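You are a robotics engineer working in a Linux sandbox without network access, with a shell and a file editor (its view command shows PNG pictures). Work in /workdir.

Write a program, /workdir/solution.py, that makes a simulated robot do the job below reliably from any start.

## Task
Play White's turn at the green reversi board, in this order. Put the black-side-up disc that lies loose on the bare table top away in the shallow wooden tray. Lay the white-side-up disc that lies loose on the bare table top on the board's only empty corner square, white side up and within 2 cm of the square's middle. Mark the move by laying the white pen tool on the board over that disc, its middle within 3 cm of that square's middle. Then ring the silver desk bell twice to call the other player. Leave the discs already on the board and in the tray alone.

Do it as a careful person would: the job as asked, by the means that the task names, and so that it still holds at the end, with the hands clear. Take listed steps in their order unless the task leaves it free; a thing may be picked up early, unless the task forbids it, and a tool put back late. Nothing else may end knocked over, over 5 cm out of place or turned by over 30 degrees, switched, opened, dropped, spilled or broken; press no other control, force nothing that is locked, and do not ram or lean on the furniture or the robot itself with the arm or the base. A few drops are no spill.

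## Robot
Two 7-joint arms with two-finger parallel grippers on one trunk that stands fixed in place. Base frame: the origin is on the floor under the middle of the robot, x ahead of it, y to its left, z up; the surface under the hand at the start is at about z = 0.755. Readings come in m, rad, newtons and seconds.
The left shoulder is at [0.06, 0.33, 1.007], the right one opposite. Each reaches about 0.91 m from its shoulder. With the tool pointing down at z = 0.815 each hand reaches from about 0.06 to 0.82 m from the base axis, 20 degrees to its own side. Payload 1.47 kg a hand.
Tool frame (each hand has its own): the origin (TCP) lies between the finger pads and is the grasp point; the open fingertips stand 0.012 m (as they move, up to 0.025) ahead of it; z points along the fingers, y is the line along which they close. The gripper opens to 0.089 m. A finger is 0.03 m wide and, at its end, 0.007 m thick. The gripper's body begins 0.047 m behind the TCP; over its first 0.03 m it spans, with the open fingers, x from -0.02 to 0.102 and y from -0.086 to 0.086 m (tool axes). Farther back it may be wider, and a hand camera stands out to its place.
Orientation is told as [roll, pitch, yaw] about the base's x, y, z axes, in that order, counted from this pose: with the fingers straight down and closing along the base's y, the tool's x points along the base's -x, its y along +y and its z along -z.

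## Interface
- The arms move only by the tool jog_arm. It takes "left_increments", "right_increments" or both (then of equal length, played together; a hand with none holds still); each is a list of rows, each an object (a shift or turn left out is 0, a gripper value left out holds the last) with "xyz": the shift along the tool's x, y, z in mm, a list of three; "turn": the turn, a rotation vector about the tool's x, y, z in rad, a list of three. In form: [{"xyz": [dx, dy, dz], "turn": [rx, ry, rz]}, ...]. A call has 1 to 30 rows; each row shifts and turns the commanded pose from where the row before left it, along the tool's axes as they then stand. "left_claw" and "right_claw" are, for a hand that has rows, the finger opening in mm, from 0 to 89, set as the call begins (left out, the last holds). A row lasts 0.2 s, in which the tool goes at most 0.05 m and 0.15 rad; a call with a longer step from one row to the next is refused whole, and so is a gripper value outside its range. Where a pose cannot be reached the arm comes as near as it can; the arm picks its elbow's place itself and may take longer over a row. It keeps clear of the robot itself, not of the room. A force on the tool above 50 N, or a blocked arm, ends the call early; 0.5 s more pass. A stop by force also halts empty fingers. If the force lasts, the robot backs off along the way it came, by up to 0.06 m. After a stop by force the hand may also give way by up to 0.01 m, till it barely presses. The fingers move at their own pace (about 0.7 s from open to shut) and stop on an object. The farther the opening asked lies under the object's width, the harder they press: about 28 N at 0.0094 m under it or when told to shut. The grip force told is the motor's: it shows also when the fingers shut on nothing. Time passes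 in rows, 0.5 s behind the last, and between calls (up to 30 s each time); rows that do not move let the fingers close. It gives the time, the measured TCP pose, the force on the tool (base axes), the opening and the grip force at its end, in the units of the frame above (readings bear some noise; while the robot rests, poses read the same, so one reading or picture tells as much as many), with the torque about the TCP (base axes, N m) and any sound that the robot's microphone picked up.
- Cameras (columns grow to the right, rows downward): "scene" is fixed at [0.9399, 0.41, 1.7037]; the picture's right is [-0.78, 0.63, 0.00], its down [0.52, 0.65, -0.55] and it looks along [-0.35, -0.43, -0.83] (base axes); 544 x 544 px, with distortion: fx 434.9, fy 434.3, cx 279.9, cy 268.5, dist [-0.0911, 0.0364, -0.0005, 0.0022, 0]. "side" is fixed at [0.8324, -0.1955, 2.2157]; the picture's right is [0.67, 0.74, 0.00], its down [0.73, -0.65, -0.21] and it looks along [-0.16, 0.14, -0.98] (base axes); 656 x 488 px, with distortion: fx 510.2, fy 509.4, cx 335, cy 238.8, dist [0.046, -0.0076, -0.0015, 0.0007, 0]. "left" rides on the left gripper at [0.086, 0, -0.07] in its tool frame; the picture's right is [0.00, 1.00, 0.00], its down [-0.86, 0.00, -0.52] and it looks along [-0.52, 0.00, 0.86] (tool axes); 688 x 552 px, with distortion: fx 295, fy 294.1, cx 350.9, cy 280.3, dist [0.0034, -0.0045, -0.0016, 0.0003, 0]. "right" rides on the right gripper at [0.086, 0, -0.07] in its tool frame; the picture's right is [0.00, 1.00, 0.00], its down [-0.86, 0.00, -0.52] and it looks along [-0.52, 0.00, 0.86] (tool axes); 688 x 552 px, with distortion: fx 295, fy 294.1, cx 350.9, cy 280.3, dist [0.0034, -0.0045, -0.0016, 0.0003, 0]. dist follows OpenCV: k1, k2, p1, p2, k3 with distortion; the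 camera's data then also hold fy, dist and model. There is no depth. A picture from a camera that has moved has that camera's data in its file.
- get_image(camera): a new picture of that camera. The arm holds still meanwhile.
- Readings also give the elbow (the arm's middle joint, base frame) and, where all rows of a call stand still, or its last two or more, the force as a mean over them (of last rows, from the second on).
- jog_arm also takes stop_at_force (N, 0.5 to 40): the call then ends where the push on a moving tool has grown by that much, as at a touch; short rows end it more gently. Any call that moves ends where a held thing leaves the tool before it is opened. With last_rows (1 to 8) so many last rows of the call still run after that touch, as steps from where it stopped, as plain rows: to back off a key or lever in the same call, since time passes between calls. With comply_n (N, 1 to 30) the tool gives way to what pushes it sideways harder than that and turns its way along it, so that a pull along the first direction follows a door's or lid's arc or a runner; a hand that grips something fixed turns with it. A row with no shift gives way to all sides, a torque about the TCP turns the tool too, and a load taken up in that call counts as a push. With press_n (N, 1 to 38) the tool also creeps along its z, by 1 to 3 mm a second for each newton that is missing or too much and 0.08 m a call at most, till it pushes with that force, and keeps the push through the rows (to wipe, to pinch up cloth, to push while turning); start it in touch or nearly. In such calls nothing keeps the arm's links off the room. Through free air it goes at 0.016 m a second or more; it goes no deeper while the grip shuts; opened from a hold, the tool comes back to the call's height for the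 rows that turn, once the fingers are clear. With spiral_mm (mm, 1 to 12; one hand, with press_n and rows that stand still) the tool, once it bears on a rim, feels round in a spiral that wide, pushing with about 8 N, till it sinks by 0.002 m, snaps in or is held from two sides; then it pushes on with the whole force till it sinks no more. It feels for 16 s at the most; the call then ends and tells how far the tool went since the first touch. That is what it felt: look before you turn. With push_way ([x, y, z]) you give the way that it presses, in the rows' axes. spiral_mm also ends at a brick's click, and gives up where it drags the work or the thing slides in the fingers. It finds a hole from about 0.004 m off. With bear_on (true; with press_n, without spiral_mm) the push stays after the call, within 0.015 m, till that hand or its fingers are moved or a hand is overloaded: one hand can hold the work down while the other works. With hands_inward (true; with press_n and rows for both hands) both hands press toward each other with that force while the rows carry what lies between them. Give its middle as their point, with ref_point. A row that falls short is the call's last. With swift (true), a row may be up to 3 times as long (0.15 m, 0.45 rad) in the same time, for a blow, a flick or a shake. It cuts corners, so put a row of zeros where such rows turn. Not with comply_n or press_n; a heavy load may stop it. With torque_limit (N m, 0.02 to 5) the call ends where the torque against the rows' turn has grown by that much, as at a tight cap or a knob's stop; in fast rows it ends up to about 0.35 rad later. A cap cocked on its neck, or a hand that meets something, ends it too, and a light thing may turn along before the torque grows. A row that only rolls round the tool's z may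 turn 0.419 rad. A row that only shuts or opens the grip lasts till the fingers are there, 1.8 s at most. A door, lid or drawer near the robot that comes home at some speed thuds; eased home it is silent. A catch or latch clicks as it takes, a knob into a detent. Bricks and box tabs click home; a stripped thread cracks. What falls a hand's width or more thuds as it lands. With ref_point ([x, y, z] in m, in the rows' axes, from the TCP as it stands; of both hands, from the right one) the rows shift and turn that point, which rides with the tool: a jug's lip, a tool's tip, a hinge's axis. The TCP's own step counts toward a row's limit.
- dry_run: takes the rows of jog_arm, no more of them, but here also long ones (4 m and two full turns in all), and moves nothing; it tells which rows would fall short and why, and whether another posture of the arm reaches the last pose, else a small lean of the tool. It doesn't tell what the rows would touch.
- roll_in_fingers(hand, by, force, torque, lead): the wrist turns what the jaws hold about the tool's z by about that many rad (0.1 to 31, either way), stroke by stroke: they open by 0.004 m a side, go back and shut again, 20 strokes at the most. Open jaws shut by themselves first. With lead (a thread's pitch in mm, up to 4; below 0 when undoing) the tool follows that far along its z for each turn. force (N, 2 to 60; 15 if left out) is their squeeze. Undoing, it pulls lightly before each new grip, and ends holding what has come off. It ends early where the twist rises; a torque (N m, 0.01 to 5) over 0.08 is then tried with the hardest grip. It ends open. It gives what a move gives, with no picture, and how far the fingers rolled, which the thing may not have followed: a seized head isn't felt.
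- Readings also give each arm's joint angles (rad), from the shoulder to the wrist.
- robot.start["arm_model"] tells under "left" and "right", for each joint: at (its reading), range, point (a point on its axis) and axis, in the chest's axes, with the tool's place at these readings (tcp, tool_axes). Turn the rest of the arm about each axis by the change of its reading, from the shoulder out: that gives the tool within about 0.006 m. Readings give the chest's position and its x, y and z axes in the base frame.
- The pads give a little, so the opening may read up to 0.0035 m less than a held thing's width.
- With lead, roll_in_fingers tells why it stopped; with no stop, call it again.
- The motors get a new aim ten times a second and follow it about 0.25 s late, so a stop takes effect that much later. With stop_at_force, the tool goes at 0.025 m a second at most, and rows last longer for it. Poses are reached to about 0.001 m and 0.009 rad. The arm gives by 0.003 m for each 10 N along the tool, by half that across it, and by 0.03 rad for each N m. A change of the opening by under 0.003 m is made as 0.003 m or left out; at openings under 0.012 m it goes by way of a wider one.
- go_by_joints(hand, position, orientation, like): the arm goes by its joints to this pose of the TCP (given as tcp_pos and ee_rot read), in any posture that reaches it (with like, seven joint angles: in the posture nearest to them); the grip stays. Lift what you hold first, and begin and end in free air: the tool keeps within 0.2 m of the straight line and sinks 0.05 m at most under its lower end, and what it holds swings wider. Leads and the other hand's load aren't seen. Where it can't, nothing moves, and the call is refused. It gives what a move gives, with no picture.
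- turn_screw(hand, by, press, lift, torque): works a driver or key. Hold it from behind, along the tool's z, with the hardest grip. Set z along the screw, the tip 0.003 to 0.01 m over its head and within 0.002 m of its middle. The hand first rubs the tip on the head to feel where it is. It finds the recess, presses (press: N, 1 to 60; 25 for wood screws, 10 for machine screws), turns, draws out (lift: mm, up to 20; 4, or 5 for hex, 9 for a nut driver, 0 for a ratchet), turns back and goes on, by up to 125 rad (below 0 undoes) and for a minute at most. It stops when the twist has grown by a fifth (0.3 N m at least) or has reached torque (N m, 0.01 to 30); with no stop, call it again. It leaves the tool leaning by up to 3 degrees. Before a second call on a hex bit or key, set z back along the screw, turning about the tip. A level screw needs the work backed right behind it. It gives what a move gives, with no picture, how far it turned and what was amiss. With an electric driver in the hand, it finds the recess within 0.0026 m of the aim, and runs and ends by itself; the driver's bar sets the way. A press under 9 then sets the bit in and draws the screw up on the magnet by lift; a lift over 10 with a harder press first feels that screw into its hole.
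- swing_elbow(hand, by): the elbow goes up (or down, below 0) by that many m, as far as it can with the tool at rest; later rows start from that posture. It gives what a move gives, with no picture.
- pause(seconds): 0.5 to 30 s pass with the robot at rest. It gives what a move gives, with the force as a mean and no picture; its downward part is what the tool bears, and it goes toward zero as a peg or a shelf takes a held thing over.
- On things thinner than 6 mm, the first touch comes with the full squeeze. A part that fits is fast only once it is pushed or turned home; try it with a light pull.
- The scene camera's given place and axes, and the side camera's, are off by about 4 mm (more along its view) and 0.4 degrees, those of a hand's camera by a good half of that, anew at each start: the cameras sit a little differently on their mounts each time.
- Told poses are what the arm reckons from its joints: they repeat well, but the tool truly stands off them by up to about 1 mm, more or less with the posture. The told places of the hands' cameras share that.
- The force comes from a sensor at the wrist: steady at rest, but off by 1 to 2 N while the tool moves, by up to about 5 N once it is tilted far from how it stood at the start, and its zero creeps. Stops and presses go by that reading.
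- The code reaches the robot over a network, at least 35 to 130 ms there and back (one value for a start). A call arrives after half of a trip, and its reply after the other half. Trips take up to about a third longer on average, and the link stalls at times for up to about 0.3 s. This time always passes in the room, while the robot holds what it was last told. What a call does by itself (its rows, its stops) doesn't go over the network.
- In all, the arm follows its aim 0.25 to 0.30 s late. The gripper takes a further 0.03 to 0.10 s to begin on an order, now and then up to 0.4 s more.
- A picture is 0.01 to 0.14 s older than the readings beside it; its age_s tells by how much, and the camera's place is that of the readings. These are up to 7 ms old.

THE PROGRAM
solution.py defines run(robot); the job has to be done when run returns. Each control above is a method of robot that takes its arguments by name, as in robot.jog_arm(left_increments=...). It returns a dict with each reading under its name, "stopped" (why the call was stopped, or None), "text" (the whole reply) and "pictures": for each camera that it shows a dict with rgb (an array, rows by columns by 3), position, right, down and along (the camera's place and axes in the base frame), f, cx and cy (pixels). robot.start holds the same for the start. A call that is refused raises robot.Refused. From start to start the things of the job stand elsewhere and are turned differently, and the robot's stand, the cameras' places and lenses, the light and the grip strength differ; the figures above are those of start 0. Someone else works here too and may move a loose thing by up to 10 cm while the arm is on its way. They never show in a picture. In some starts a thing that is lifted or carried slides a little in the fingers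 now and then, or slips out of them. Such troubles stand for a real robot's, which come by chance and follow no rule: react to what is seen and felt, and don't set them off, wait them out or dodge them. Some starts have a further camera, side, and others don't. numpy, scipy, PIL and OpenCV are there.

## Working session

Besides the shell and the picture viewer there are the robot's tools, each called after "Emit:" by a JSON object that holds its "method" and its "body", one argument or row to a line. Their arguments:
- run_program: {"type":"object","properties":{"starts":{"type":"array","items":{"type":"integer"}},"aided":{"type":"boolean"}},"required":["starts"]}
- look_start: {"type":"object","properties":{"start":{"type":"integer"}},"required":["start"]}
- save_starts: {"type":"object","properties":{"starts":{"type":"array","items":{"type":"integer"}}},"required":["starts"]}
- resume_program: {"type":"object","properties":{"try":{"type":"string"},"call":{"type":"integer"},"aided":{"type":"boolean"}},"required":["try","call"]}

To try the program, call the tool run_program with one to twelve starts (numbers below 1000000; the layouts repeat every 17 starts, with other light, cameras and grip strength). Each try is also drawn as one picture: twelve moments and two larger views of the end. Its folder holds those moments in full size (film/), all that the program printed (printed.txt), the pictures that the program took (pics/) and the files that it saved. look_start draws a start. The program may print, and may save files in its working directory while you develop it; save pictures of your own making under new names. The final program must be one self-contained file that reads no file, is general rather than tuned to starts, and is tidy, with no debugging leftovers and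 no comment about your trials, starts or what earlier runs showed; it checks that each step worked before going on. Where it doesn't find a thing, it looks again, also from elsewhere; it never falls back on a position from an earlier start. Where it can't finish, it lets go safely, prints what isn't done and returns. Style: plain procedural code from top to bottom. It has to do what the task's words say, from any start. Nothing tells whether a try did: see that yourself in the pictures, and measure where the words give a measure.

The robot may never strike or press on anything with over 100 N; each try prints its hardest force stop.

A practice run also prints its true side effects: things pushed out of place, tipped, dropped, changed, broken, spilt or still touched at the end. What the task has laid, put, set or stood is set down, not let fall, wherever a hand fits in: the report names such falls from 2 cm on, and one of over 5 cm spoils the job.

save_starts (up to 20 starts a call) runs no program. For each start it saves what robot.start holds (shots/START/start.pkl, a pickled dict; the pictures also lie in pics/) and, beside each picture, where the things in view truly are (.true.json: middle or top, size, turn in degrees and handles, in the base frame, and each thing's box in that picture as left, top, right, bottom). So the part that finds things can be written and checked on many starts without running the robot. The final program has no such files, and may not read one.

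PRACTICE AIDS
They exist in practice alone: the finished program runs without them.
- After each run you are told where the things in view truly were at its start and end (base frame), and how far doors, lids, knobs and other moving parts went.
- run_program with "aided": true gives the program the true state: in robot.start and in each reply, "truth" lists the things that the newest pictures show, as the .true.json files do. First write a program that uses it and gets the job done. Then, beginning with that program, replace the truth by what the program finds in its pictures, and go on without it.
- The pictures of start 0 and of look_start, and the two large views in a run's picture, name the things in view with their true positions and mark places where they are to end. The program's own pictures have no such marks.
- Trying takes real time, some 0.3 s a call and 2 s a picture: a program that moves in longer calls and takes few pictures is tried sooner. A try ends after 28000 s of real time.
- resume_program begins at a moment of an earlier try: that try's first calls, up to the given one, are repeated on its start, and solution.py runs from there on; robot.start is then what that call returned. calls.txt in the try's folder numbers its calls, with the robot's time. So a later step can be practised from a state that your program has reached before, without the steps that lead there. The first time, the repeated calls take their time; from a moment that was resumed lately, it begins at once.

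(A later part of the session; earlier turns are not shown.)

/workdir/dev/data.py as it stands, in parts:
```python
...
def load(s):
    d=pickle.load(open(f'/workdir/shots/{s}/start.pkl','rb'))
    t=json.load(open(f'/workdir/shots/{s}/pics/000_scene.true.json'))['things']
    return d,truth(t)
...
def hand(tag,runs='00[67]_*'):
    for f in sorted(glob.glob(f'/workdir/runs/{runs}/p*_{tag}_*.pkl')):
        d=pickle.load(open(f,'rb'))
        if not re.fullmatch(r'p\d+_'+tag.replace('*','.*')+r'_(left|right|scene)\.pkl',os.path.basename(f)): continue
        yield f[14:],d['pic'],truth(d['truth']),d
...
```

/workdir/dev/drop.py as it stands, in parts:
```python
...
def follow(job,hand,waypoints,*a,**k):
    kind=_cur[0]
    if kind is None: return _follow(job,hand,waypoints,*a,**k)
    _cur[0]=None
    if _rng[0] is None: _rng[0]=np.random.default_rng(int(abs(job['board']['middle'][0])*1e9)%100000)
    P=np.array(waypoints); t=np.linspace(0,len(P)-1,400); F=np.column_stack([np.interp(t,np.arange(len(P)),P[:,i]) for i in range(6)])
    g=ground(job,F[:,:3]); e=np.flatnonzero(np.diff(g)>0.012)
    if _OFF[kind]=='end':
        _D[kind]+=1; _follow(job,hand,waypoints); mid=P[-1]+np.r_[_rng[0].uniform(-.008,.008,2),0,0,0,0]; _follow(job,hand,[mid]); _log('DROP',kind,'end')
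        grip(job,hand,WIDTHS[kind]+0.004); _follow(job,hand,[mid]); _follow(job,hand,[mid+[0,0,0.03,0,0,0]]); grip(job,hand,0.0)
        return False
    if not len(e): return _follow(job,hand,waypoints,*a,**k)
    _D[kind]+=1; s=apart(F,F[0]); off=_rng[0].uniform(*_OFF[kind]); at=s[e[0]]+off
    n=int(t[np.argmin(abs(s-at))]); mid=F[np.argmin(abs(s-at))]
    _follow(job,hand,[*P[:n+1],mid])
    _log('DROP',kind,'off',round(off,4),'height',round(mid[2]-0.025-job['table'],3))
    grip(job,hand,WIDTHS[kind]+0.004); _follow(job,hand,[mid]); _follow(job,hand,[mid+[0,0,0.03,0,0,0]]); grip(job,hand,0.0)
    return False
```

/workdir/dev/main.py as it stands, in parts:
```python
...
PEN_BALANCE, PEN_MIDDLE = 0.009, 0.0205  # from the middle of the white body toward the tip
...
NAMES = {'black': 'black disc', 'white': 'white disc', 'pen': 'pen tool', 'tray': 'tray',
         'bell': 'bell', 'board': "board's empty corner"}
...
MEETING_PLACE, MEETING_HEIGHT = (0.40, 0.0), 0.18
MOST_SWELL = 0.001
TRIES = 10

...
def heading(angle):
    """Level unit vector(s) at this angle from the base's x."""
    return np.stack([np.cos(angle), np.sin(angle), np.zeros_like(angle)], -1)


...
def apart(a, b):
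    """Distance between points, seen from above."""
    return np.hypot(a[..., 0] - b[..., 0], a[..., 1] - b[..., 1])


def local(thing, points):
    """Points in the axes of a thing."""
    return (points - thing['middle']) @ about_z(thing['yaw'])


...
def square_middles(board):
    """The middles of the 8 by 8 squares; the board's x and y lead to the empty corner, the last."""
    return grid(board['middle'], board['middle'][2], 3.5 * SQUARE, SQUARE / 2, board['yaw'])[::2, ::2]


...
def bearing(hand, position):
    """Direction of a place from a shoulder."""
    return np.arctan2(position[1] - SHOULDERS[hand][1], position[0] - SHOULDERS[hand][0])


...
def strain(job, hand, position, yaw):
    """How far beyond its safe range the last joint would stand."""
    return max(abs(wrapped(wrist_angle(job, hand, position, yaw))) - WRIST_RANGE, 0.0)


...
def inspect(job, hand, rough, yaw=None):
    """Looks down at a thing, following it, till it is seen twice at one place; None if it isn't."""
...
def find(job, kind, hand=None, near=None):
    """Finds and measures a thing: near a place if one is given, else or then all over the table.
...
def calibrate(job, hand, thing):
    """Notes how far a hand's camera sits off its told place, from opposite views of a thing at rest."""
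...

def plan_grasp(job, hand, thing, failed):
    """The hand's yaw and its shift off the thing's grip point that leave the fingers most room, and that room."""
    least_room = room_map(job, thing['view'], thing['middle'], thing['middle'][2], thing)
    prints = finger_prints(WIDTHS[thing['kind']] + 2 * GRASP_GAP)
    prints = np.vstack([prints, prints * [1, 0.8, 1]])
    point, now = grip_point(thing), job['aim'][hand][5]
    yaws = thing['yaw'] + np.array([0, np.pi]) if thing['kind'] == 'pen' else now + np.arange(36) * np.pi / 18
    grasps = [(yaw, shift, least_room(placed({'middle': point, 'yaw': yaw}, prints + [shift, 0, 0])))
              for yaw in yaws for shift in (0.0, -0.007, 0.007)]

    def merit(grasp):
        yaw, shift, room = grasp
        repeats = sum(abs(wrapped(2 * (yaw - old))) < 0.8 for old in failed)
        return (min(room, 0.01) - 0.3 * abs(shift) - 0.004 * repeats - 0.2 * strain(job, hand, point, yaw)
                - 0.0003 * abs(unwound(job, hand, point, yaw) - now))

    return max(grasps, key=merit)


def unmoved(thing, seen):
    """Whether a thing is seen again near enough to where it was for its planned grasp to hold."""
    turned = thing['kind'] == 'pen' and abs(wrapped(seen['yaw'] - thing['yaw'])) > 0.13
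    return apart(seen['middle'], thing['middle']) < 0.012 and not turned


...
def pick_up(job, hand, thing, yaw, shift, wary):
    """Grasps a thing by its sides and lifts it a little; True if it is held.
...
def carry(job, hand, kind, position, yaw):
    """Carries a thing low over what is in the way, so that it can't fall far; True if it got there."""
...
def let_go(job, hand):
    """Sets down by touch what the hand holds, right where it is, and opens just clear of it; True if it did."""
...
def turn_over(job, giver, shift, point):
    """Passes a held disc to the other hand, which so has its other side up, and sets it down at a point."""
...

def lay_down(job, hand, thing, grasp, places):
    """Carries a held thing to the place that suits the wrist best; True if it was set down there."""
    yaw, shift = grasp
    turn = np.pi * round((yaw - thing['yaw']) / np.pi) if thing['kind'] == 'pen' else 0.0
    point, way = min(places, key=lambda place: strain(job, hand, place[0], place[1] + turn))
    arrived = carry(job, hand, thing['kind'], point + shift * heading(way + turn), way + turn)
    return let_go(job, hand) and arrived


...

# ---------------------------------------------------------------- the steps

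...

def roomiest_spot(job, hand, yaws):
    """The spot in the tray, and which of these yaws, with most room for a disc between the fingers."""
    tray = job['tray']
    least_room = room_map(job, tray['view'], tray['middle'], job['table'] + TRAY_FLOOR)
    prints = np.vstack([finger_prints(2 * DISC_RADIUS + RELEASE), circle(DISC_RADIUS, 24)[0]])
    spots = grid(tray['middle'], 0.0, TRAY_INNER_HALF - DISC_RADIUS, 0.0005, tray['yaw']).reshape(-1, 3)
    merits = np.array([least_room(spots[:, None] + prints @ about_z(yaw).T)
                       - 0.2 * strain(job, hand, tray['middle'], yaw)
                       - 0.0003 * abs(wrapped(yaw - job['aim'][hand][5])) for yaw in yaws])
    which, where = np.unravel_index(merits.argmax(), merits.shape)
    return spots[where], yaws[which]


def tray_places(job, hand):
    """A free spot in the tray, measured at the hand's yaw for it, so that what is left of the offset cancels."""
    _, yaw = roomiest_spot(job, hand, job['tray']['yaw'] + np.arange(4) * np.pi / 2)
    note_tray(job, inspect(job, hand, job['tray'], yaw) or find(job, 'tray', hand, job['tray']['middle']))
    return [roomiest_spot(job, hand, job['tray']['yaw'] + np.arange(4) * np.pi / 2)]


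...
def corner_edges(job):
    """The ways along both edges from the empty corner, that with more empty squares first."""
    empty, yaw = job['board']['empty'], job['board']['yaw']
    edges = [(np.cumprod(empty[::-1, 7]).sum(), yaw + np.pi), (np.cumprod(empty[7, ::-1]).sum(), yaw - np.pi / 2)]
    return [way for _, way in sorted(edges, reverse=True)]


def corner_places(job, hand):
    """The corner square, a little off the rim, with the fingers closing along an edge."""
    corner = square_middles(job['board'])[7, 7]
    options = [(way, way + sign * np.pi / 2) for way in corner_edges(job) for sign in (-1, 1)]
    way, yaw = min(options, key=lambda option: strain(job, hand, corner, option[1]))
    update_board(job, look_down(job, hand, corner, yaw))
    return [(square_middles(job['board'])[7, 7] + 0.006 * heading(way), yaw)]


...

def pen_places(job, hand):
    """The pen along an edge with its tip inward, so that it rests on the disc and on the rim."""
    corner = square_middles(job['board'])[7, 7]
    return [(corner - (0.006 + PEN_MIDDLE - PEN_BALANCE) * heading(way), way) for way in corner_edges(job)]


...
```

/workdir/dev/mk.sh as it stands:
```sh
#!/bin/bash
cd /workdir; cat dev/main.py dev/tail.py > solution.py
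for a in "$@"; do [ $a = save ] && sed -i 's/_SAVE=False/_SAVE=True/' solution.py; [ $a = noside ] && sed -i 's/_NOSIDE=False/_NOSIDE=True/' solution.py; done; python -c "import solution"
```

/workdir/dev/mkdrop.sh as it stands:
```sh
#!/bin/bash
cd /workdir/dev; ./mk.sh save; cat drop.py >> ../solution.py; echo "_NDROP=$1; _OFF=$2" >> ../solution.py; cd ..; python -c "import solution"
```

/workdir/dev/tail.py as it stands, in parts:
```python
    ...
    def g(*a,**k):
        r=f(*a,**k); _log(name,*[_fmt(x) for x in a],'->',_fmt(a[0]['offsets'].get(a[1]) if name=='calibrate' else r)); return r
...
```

View /workdir/v.png

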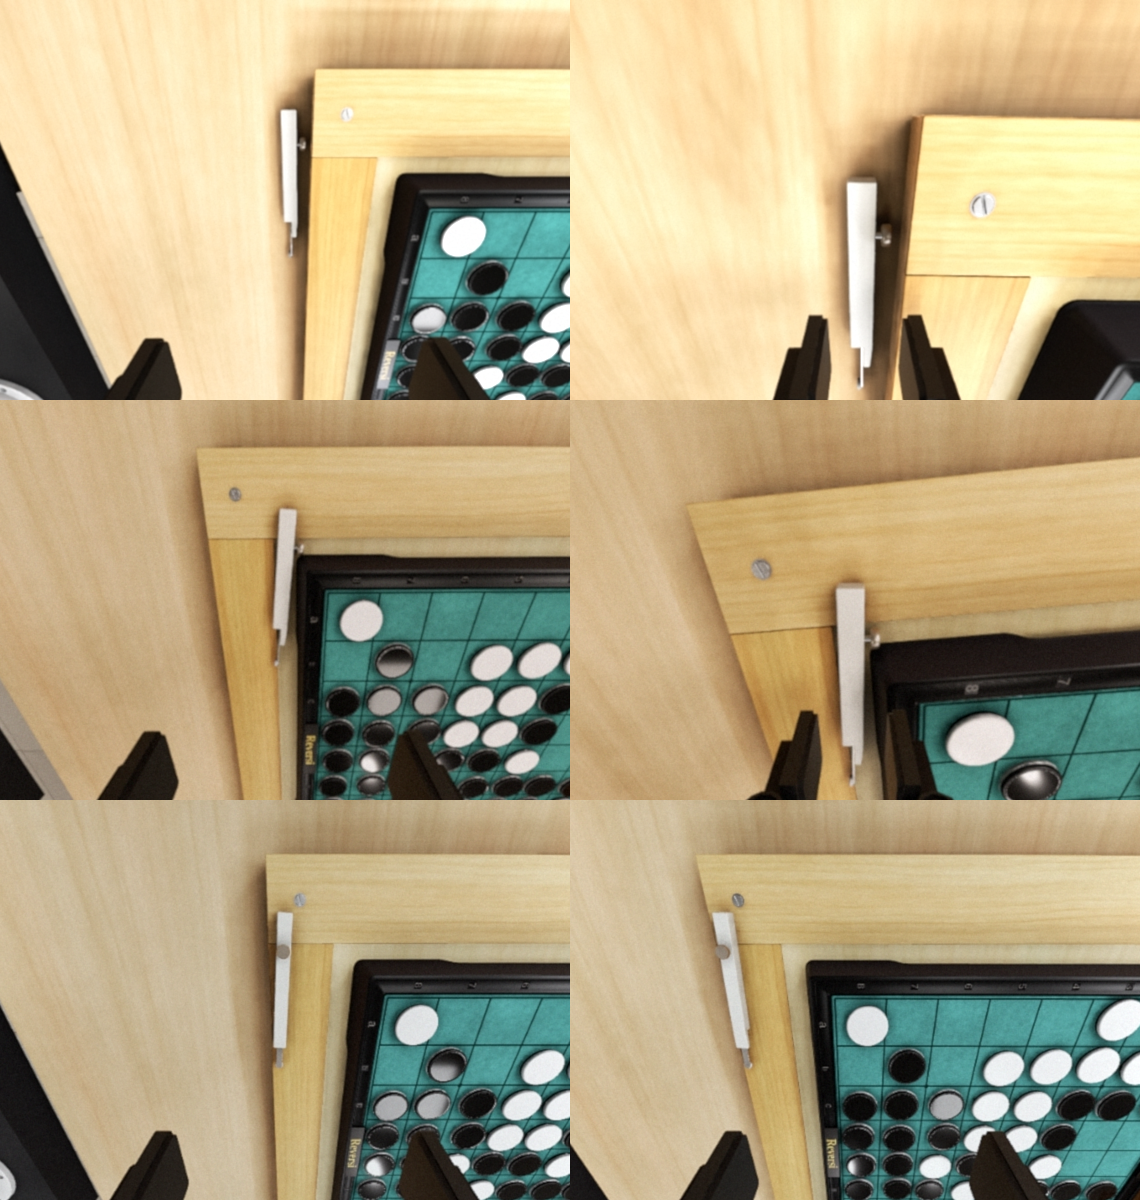

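```bash
cd /workdir/dev; cp main.py main_v5.py; python - <<'E'
s=open('main.py').read()
def rep(a,b):
    global s
    assert s.count(a)==1,(s.count(a),a); s=s.replace(a,b)
rep("""MOST_SWELL = 0.001
""","""RUN_UP = 0.21  # from how far off the pen is carried lengthwise to its place
MOST_SWELL = 0.001
""")
rep("""def plan_grasp(job, hand, thing, failed):
""","""def yaw_at(place, thing, yaw):
    \"\"\"The yaw at a place of a hand that has grasped a thing at this yaw.\"\"\"
    return place['yaw'] + (np.pi * round((yaw - thing['yaw']) / np.pi) if thing['kind'] == 'pen' else 0.0)


def plan_grasp(job, hand, thing, place, failed):
""")
rep("""        return (min(room, 0.01) - 0.3 * abs(shift) - 0.004 * repeats - 0.2 * strain(job, hand, point, yaw)
""","""        strains = strain(job, hand, point, yaw) + strain(job, hand, place['middle'], yaw_at(place, thing, yaw))
        return (min(room, 0.01) - 0.3 * abs(shift) - 0.004 * repeats - 0.2 * strains
""")
a=s.index("def lay_down("); b=s.index("# ---------------------------------------------------------------- the steps")
s=s[:a]+'''def lay_down(job, hand, kind, place, yaw, shift):
    """Carries a held thing to its place; True if it was set down there.

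    The pen is lined up first and crosses the edges lengthwise, so that it can't fall in close beside one.
    """
    stops = [place['middle'] + shift * heading(yaw)]
    if kind == 'pen':
        lead = np.clip(-local(place, job['aim'][hand][:3])[0], 0.0, RUN_UP)
        stops.insert(0, stops[0] - lead * heading(place['yaw']))
    arrived = all(carry(job, hand, kind, stop, yaw) for stop in stops)
    return let_go(job, hand) and arrived


def bring(job, hand, kind, survey_place, is_in_place):
    """Takes a loose thing to its place, anew if it is moved or slips, till it is seen there.

    A place has the middle at which the thing's grip point is to lie, and the yaw of the pen or of the hand.
    A thing that has fallen into its place is picked up again and set down, if the fingers fit in.
    """
    thing = find(job, kind, hand)
    origin, place, failed, unconfirmed = thing['middle'], None, [], None
    for _ in range(TRIES):
        if hand not in job['offsets']:
            calibrate(job, hand, thing)
        place = place or survey_place(job, hand)
        yaw, shift, _ = plan_grasp(job, hand, thing, place, failed)
        seen, near, laid = inspect(job, hand, thing, yaw), thing['middle'], False
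        if seen is None:
            failed.append(yaw)
        elif unmoved(thing, seen):
            wary = unconfirmed is None or apart(unconfirmed, seen['middle']) > 0.004
            if pick_up(job, hand, seen, yaw, shift, wary):
                if kind == 'white' and seen['kind'] == 'black':
                    turn_over(job, hand, shift, origin)
                    near = origin
                else:
                    laid = lay_down(job, hand, kind, place, yaw_at(place, seen, yaw), shift)
                    near = job['aim'][hand][:3]
                failed, unconfirmed, place = [], None, None if laid else place
            else:
                failed, unconfirmed = failed + [yaw] * (not wary), seen['middle']
        thing = find(job, kind, hand, near)
        if (laid or failed or plan_grasp(job, hand, thing, place, [])[2] < 0) and is_in_place(job, thing):
            job['gripped'] = False
            return thing
    raise RuntimeError(f'the {NAMES[kind]} did not get to its place')


'''+s[b:]
rep("""    return spots[where], yaws[which]


def tray_places(job, hand):
    \"\"\"A free spot in the tray, measured at the hand's yaw for it, so that what is left of the offset cancels.\"\"\"
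    _, yaw = roomiest_spot(job, hand, job['tray']['yaw'] + np.arange(4) * np.pi / 2)
""","""    return {'middle': spots[where], 'yaw': yaws[which]}


def tray_place(job, hand):
    \"\"\"A free spot in the tray, measured at the hand's yaw for it, so that what is left of the offset cancels.\"\"\"
    yaw = roomiest_spot(job, hand)['yaw']
""")
rep("""    return [roomiest_spot(job, hand, job['tray']['yaw'] + np.arange(4) * np.pi / 2)]
""","""    return roomiest_spot(job, hand)
""")
rep("""def roomiest_spot(job, hand, yaws):
    \"\"\"The spot in the tray, and which of these yaws, with most room for a disc between the fingers.\"\"\"
    tray = job['tray']
""","""def roomiest_spot(job, hand):
    \"\"\"The place in the tray with most room for a disc between the fingers.\"\"\"
    tray = job['tray']
    yaws = tray['yaw'] + np.arange(4) * np.pi / 2
""")
rep("def corner_places(","def corner_place(")
rep("""    return [(square_middles(job['board'])[7, 7] + 0.006 * heading(way), yaw)]
""","""    return {'middle': square_middles(job['board'])[7, 7] + 0.006 * heading(way), 'yaw': yaw}
""")
rep("""def pen_places(job, hand):
    \"\"\"The pen along an edge with its tip inward, so that it rests on the disc and on the rim.\"\"\"
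    corner = square_middles(job['board'])[7, 7]
    return [(corner - (0.006 + PEN_MIDDLE - PEN_BALANCE) * heading(way), way) for way in corner_edges(job)]
""","""def pen_place(job, hand):
    \"\"\"The pen with its tip inward, on the disc and the rim, along the edge that leads away from the arm.\"\"\"
    corner = square_middles(job['board'])[7, 7]
    way = max(corner_edges(job), key=lambda way: np.cos(way - bearing(hand, corner)))
    return {'middle': corner - (0.004 + PEN_MIDDLE - PEN_BALANCE) * heading(way), 'yaw': way}
""")
s=s.replace("tray_places","tray_place").replace("corner_places","corner_place").replace("pen_places","pen_place")
open('main.py','w').write(s)
t=open('tail.py').read().replace("tray_places","tray_place").replace("corner_places","corner_place"); open('tail.py','w').write(t)
t=open('drop.py').read().replace("if _OFF[kind]=='end':","if _OFF[kind]=='end' and kind=='pen' and g[-1]<job['table']+0.04: return _follow(job,hand,waypoints,*a,**k)\n    if _OFF[kind]=='end':"); open('drop.py','w').write(t)
E
awk 'length>120' main.py; ./mk.sh save
```

```text
(no output)
```

Emit:
{"method": "run_program", "body": {
  "starts": [136,140],
  "aided": true
}}

```text
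start 136: the program ran to its end; ended at 179 s after 132 calls; force stops 0; side effects: none; picture: runs/023_start136/film.png
truly, at the start (base frame, m): reversi disc middle [0.369, 0.165, 0.728], turned 121.0 degrees; disc tray top [0.545, 0.2, 0.729], turned -90.0 degrees; reversi disc middle [0.416, 0.051, 0.728], turned 38.0 degrees; board square a eight top [0.603, -0.053, 0.778], turned -90.0 degrees; pen tool middle [0.353, -0.011, 0.73], turned -90.0 degrees; reversi board middle [0.75, -0.2, 0.769], turned -90.0 degrees; bell plunger middle [0.74, 0.17, 0.783], slid to -0.0 (shut 0.0, open 0.005); reversi disc middle [0.529, 0.2, 0.733], turned -40.0 degrees; disc tray middle [0.545, 0.2, 0.733], turned -90.0 degrees; reversi disc middle [0.563, 0.25, 0.733], turned -90.0 degrees; reversi disc middle [0.602, -0.139, 0.781], turned 78.0 degrees; reversi disc middle [0.562, 0.15, 0.733], turned 10.0 degrees; reversi disc middle [0.601, -0.178, 0.781], turned -171.0 degrees; reversi disc middle [0.645, -0.093, 0.781], turned 179.0 degrees; reversi disc middle [0.643, -0.136, 0.781], turned -70.0 degrees; reversi disc middle [0.604, -0.22, 0.781], turned -60.0 degrees
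truly, at the end (base frame, m): reversi disc middle [0.569, 0.202, 0.733], turned 127.0 degrees; disc tray top [0.545, 0.2, 0.729], turned -90.0 degrees; reversi disc middle [0.611, -0.052, 0.781], turned 37.0 degrees; board square a eight top [0.603, -0.053, 0.778], turned -90.0 degrees; pen tool middle [0.599, -0.047, 0.79], turned 0.0 degrees; reversi board middle [0.75, -0.2, 0.769], turned -90.0 degrees; bell plunger middle [0.74, 0.17, 0.783], slid to -0.0 (shut 0.0, open 0.005); hand gel cap middle [0.508, -0.58, 0.805], turned -70.0 degrees; hand gel bottle middle [0.508, -0.58, 0.764], turned -70.0 degrees; tablet middle [0.608, -0.606, 0.801], turned -118.0 degrees; tablet stand middle [0.609, -0.607, 0.775], turned -118.0 degrees; reversi disc middle [0.605, -0.349, 0.781], turned 88.0 degrees; black clock key middle [0.352, -0.846, 0.779], slid to -0.0 (shut 0.0, open 0.004); reversi disc middle [0.604, -0.304, 0.781], turned 51.0 degrees; reversi disc middle [0.646, -0.349, 0.781], turned -77.0 degrees; reversi disc middle [0.601, -0.263, 0.781], turned -23.0 degrees
truly, parts that move: bell plunger slides from 0 (shut) to 5 (open) mm: -0 at the start, -0 to 4.9 on the way, -0 at the end; zero key slides from 0 (shut) to 2 (open) mm: -0 at the start, -0 to -0 on the way, -0 at the end; count key slides from 0 (shut) to 3 (open) mm: -0 at the start, -0 to -0 on the way, -0 at the end; black clock key slides from 0 (shut) to 4 (open) mm: -0 at the start, -0 to -0 on the way, -0 at the end
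White's turn is played.

start 140: the program ran to its end; ended at 183 s after 130 calls; force stops 0; side effects: none; picture: runs/023_start140/film.png
truly, at the start (base frame, m): reversi disc middle [0.371, 0.109, 0.728], turned -50.0 degrees; disc tray top [0.595, 0.15, 0.729], turned -90.0 degrees; reversi disc middle [0.464, 0.026, 0.728], turned 43.0 degrees; board square a eight top [0.653, -0.103, 0.778], turned -90.0 degrees; pen tool middle [0.344, -0.071, 0.73], turned -90.0 degrees; reversi board middle [0.8, -0.25, 0.769], turned -90.0 degrees; bell plunger middle [0.79, 0.12, 0.783], slid to -0.0 (shut 0.0, open 0.005); reversi disc middle [0.652, -0.189, 0.781], turned 78.0 degrees; reversi disc middle [0.651, -0.228, 0.781], turned -171.0 degrees; reversi disc middle [0.695, -0.143, 0.781], turned 179.0 degrees; reversi disc middle [0.693, -0.187, 0.781], turned -70.0 degrees; reversi disc middle [0.654, -0.271, 0.781], turned -60.0 degrees; reversi disc middle [0.579, 0.15, 0.733], turned -40.0 degrees; reversi disc middle [0.694, -0.23, 0.781], turned 41.0 degrees; disc tray middle [0.595, 0.15, 0.733], turned -90.0 degrees; reversi disc middle [0.651, -0.313, 0.781], turned -23.0 degrees
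truly, at the end (base frame, m): reversi disc middle [0.617, 0.151, 0.733], turned -42.0 degrees; disc tray top [0.595, 0.15, 0.729], turned -90.0 degrees; reversi disc middle [0.661, -0.103, 0.781], turned 43.0 degrees; board square a eight top [0.653, -0.103, 0.778], turned -90.0 degrees; pen tool middle [0.649, -0.099, 0.79], turned 0.0 degrees; reversi board middle [0.8, -0.25, 0.769], turned -90.0 degrees; bell plunger middle [0.791, 0.119, 0.783], slid to -0.0 (shut 0.0, open 0.005); hand gel cap middle [0.558, -0.63, 0.805], turned -70.0 degrees; hand gel bottle middle [0.558, -0.63, 0.764], turned -70.0 degrees; tablet middle [0.658, -0.657, 0.801], turned -118.0 degrees; reversi disc middle [0.655, -0.399, 0.781], turned 88.0 degrees; reversi disc middle [0.653, -0.354, 0.781], turned 51.0 degrees; tablet stand middle [0.658, -0.657, 0.775], turned -118.0 degrees; reversi disc middle [0.651, -0.313, 0.781], turned -23.0 degrees; reversi disc middle [0.696, -0.4, 0.781], turned -77.0 degrees; black clock key middle [0.402, -0.896, 0.779], slid to -0.0 (shut 0.0, open 0.004)
truly, parts that move: bell plunger slides from 0 (shut) to 5 (open) mm: -0 at the start, -0 to 4.7 on the way, -0 at the end; black clock key slides from 0 (shut) to 4 (open) mm: -0 at the start, -0 to -0 on the way, -0 at the end; zero key slides from 0 (shut) to 2 (open) mm: -0 at the start, -0 to -0 on the way, -0 at the end; count key slides from 0 (shut) to 3 (open) mm: -0 at the start, -0 to -0 on the way, -0 at the end
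White's turn is played.
```

```bash
cd /workdir; python dev/sm.py 023; grep -A12 "pick_up . right <pen" runs/023_start136/log.txt | cut -c1-180
```

```text
023_start136 179.2 black[24, 2] white[8, 1] pen[-4, 6] q7 2.625 clicks 2 sup [0.7, 1, 1, 0.9, 0.81]
      53.2 still_there black; 53.2 pick_up black
023_start140 183.3 black[22, 1] white[8, -1] pen[-4, 4] q7 2.69 clicks 2 sup [1, 1, 1, 1, 0.94]
      47.3 still_there black; 47.3 pick_up black
 140.6 pick_up . right <pen [0.3502, 0.008, 0.7248] yaw=4.713 s=1.00> 7.8535 0.0000 True -> True
 143.8    jog right 13 [0.3789, -0.0527, 0.7767] [0.002, 0.0, -3.14] w 0.0123 g 28.0 q7 0.929  
 143.8 carry . right pen [0.3783, -0.053, 0.7817] 3.1455 -> True
 146.8    jog right 12 [0.5885, -0.0516, 0.8249] [0.002, 0.0, -3.138] w 0.0123 g 27.5 q7 0.709  
 146.8 carry . right pen [0.5883, -0.0521, 0.7817] 3.1455 -> True
 148.8    jog right 10 [0.5894, -0.0518, 0.8108] [0.002, 0.0, -3.138] w 0.0123 g 27.8 q7 0.716  stopped in row 7 (right hand): the force on the tool changed by as much as was asked
 148.8 feel_down . right [0.5884, -0.052, 0.8255] 0.7847 -> 0.7858
 149.8    jog right 1 [0.5893, -0.0518, 0.8107] [0.002, 0.0, -3.138] w 0.0176 g 0.0 q7 0.716  
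 151.2    jog right 4 [0.5883, -0.0524, 0.9444] [0.0, 0.0, -3.138] w 0.0176 g 0.1 q7 0.644  
 152.5    jog right 1 [0.5629, -0.0524, 0.9446] [0.0, 0.003, -3.138] w 0.0889 g 0.0 q7 0.654  
 152.5    pic 45 right
 152.5       TRUTH pen [0.599, -0.047, 0.79] yaw 0.0 tilt 1
 152.5 observe . . <pen [0.5894, -0.0518, 0.8108] yaw=0.000 s=0.00> -> <pen [0.5796, -0.0515, 0.7783] yaw=0.004 s=0.81>
```

```bash
cd /workdir; python - <<'E'
import pickle,glob,cv2,numpy as np,re
ims=[]
for s in (136,140):
    L=open(f'runs/023_start{s}/log.txt').read().split('is_over_disc')[0]
    n=[int(x) for x in re.findall(r' pic (\d+)',L)][-1]
    d=pickle.load(open(glob.glob(f'runs/023_start{s}/p{n}_x*')[0],'rb')); ims.append(cv2.resize(d['pic']['rgb'][20:320,200:500],None,fx=2,fy=2,interpolation=cv2.INTER_CUBIC))
cv2.imwrite('v.png',np.hstack(ims)[...,::-1])
E
cd dev; ./mkdrop.sh "{'black':0,'white':0,'pen':1}" "{'pen':(-0.09,0.09)}"
```

```text
(no output)
```

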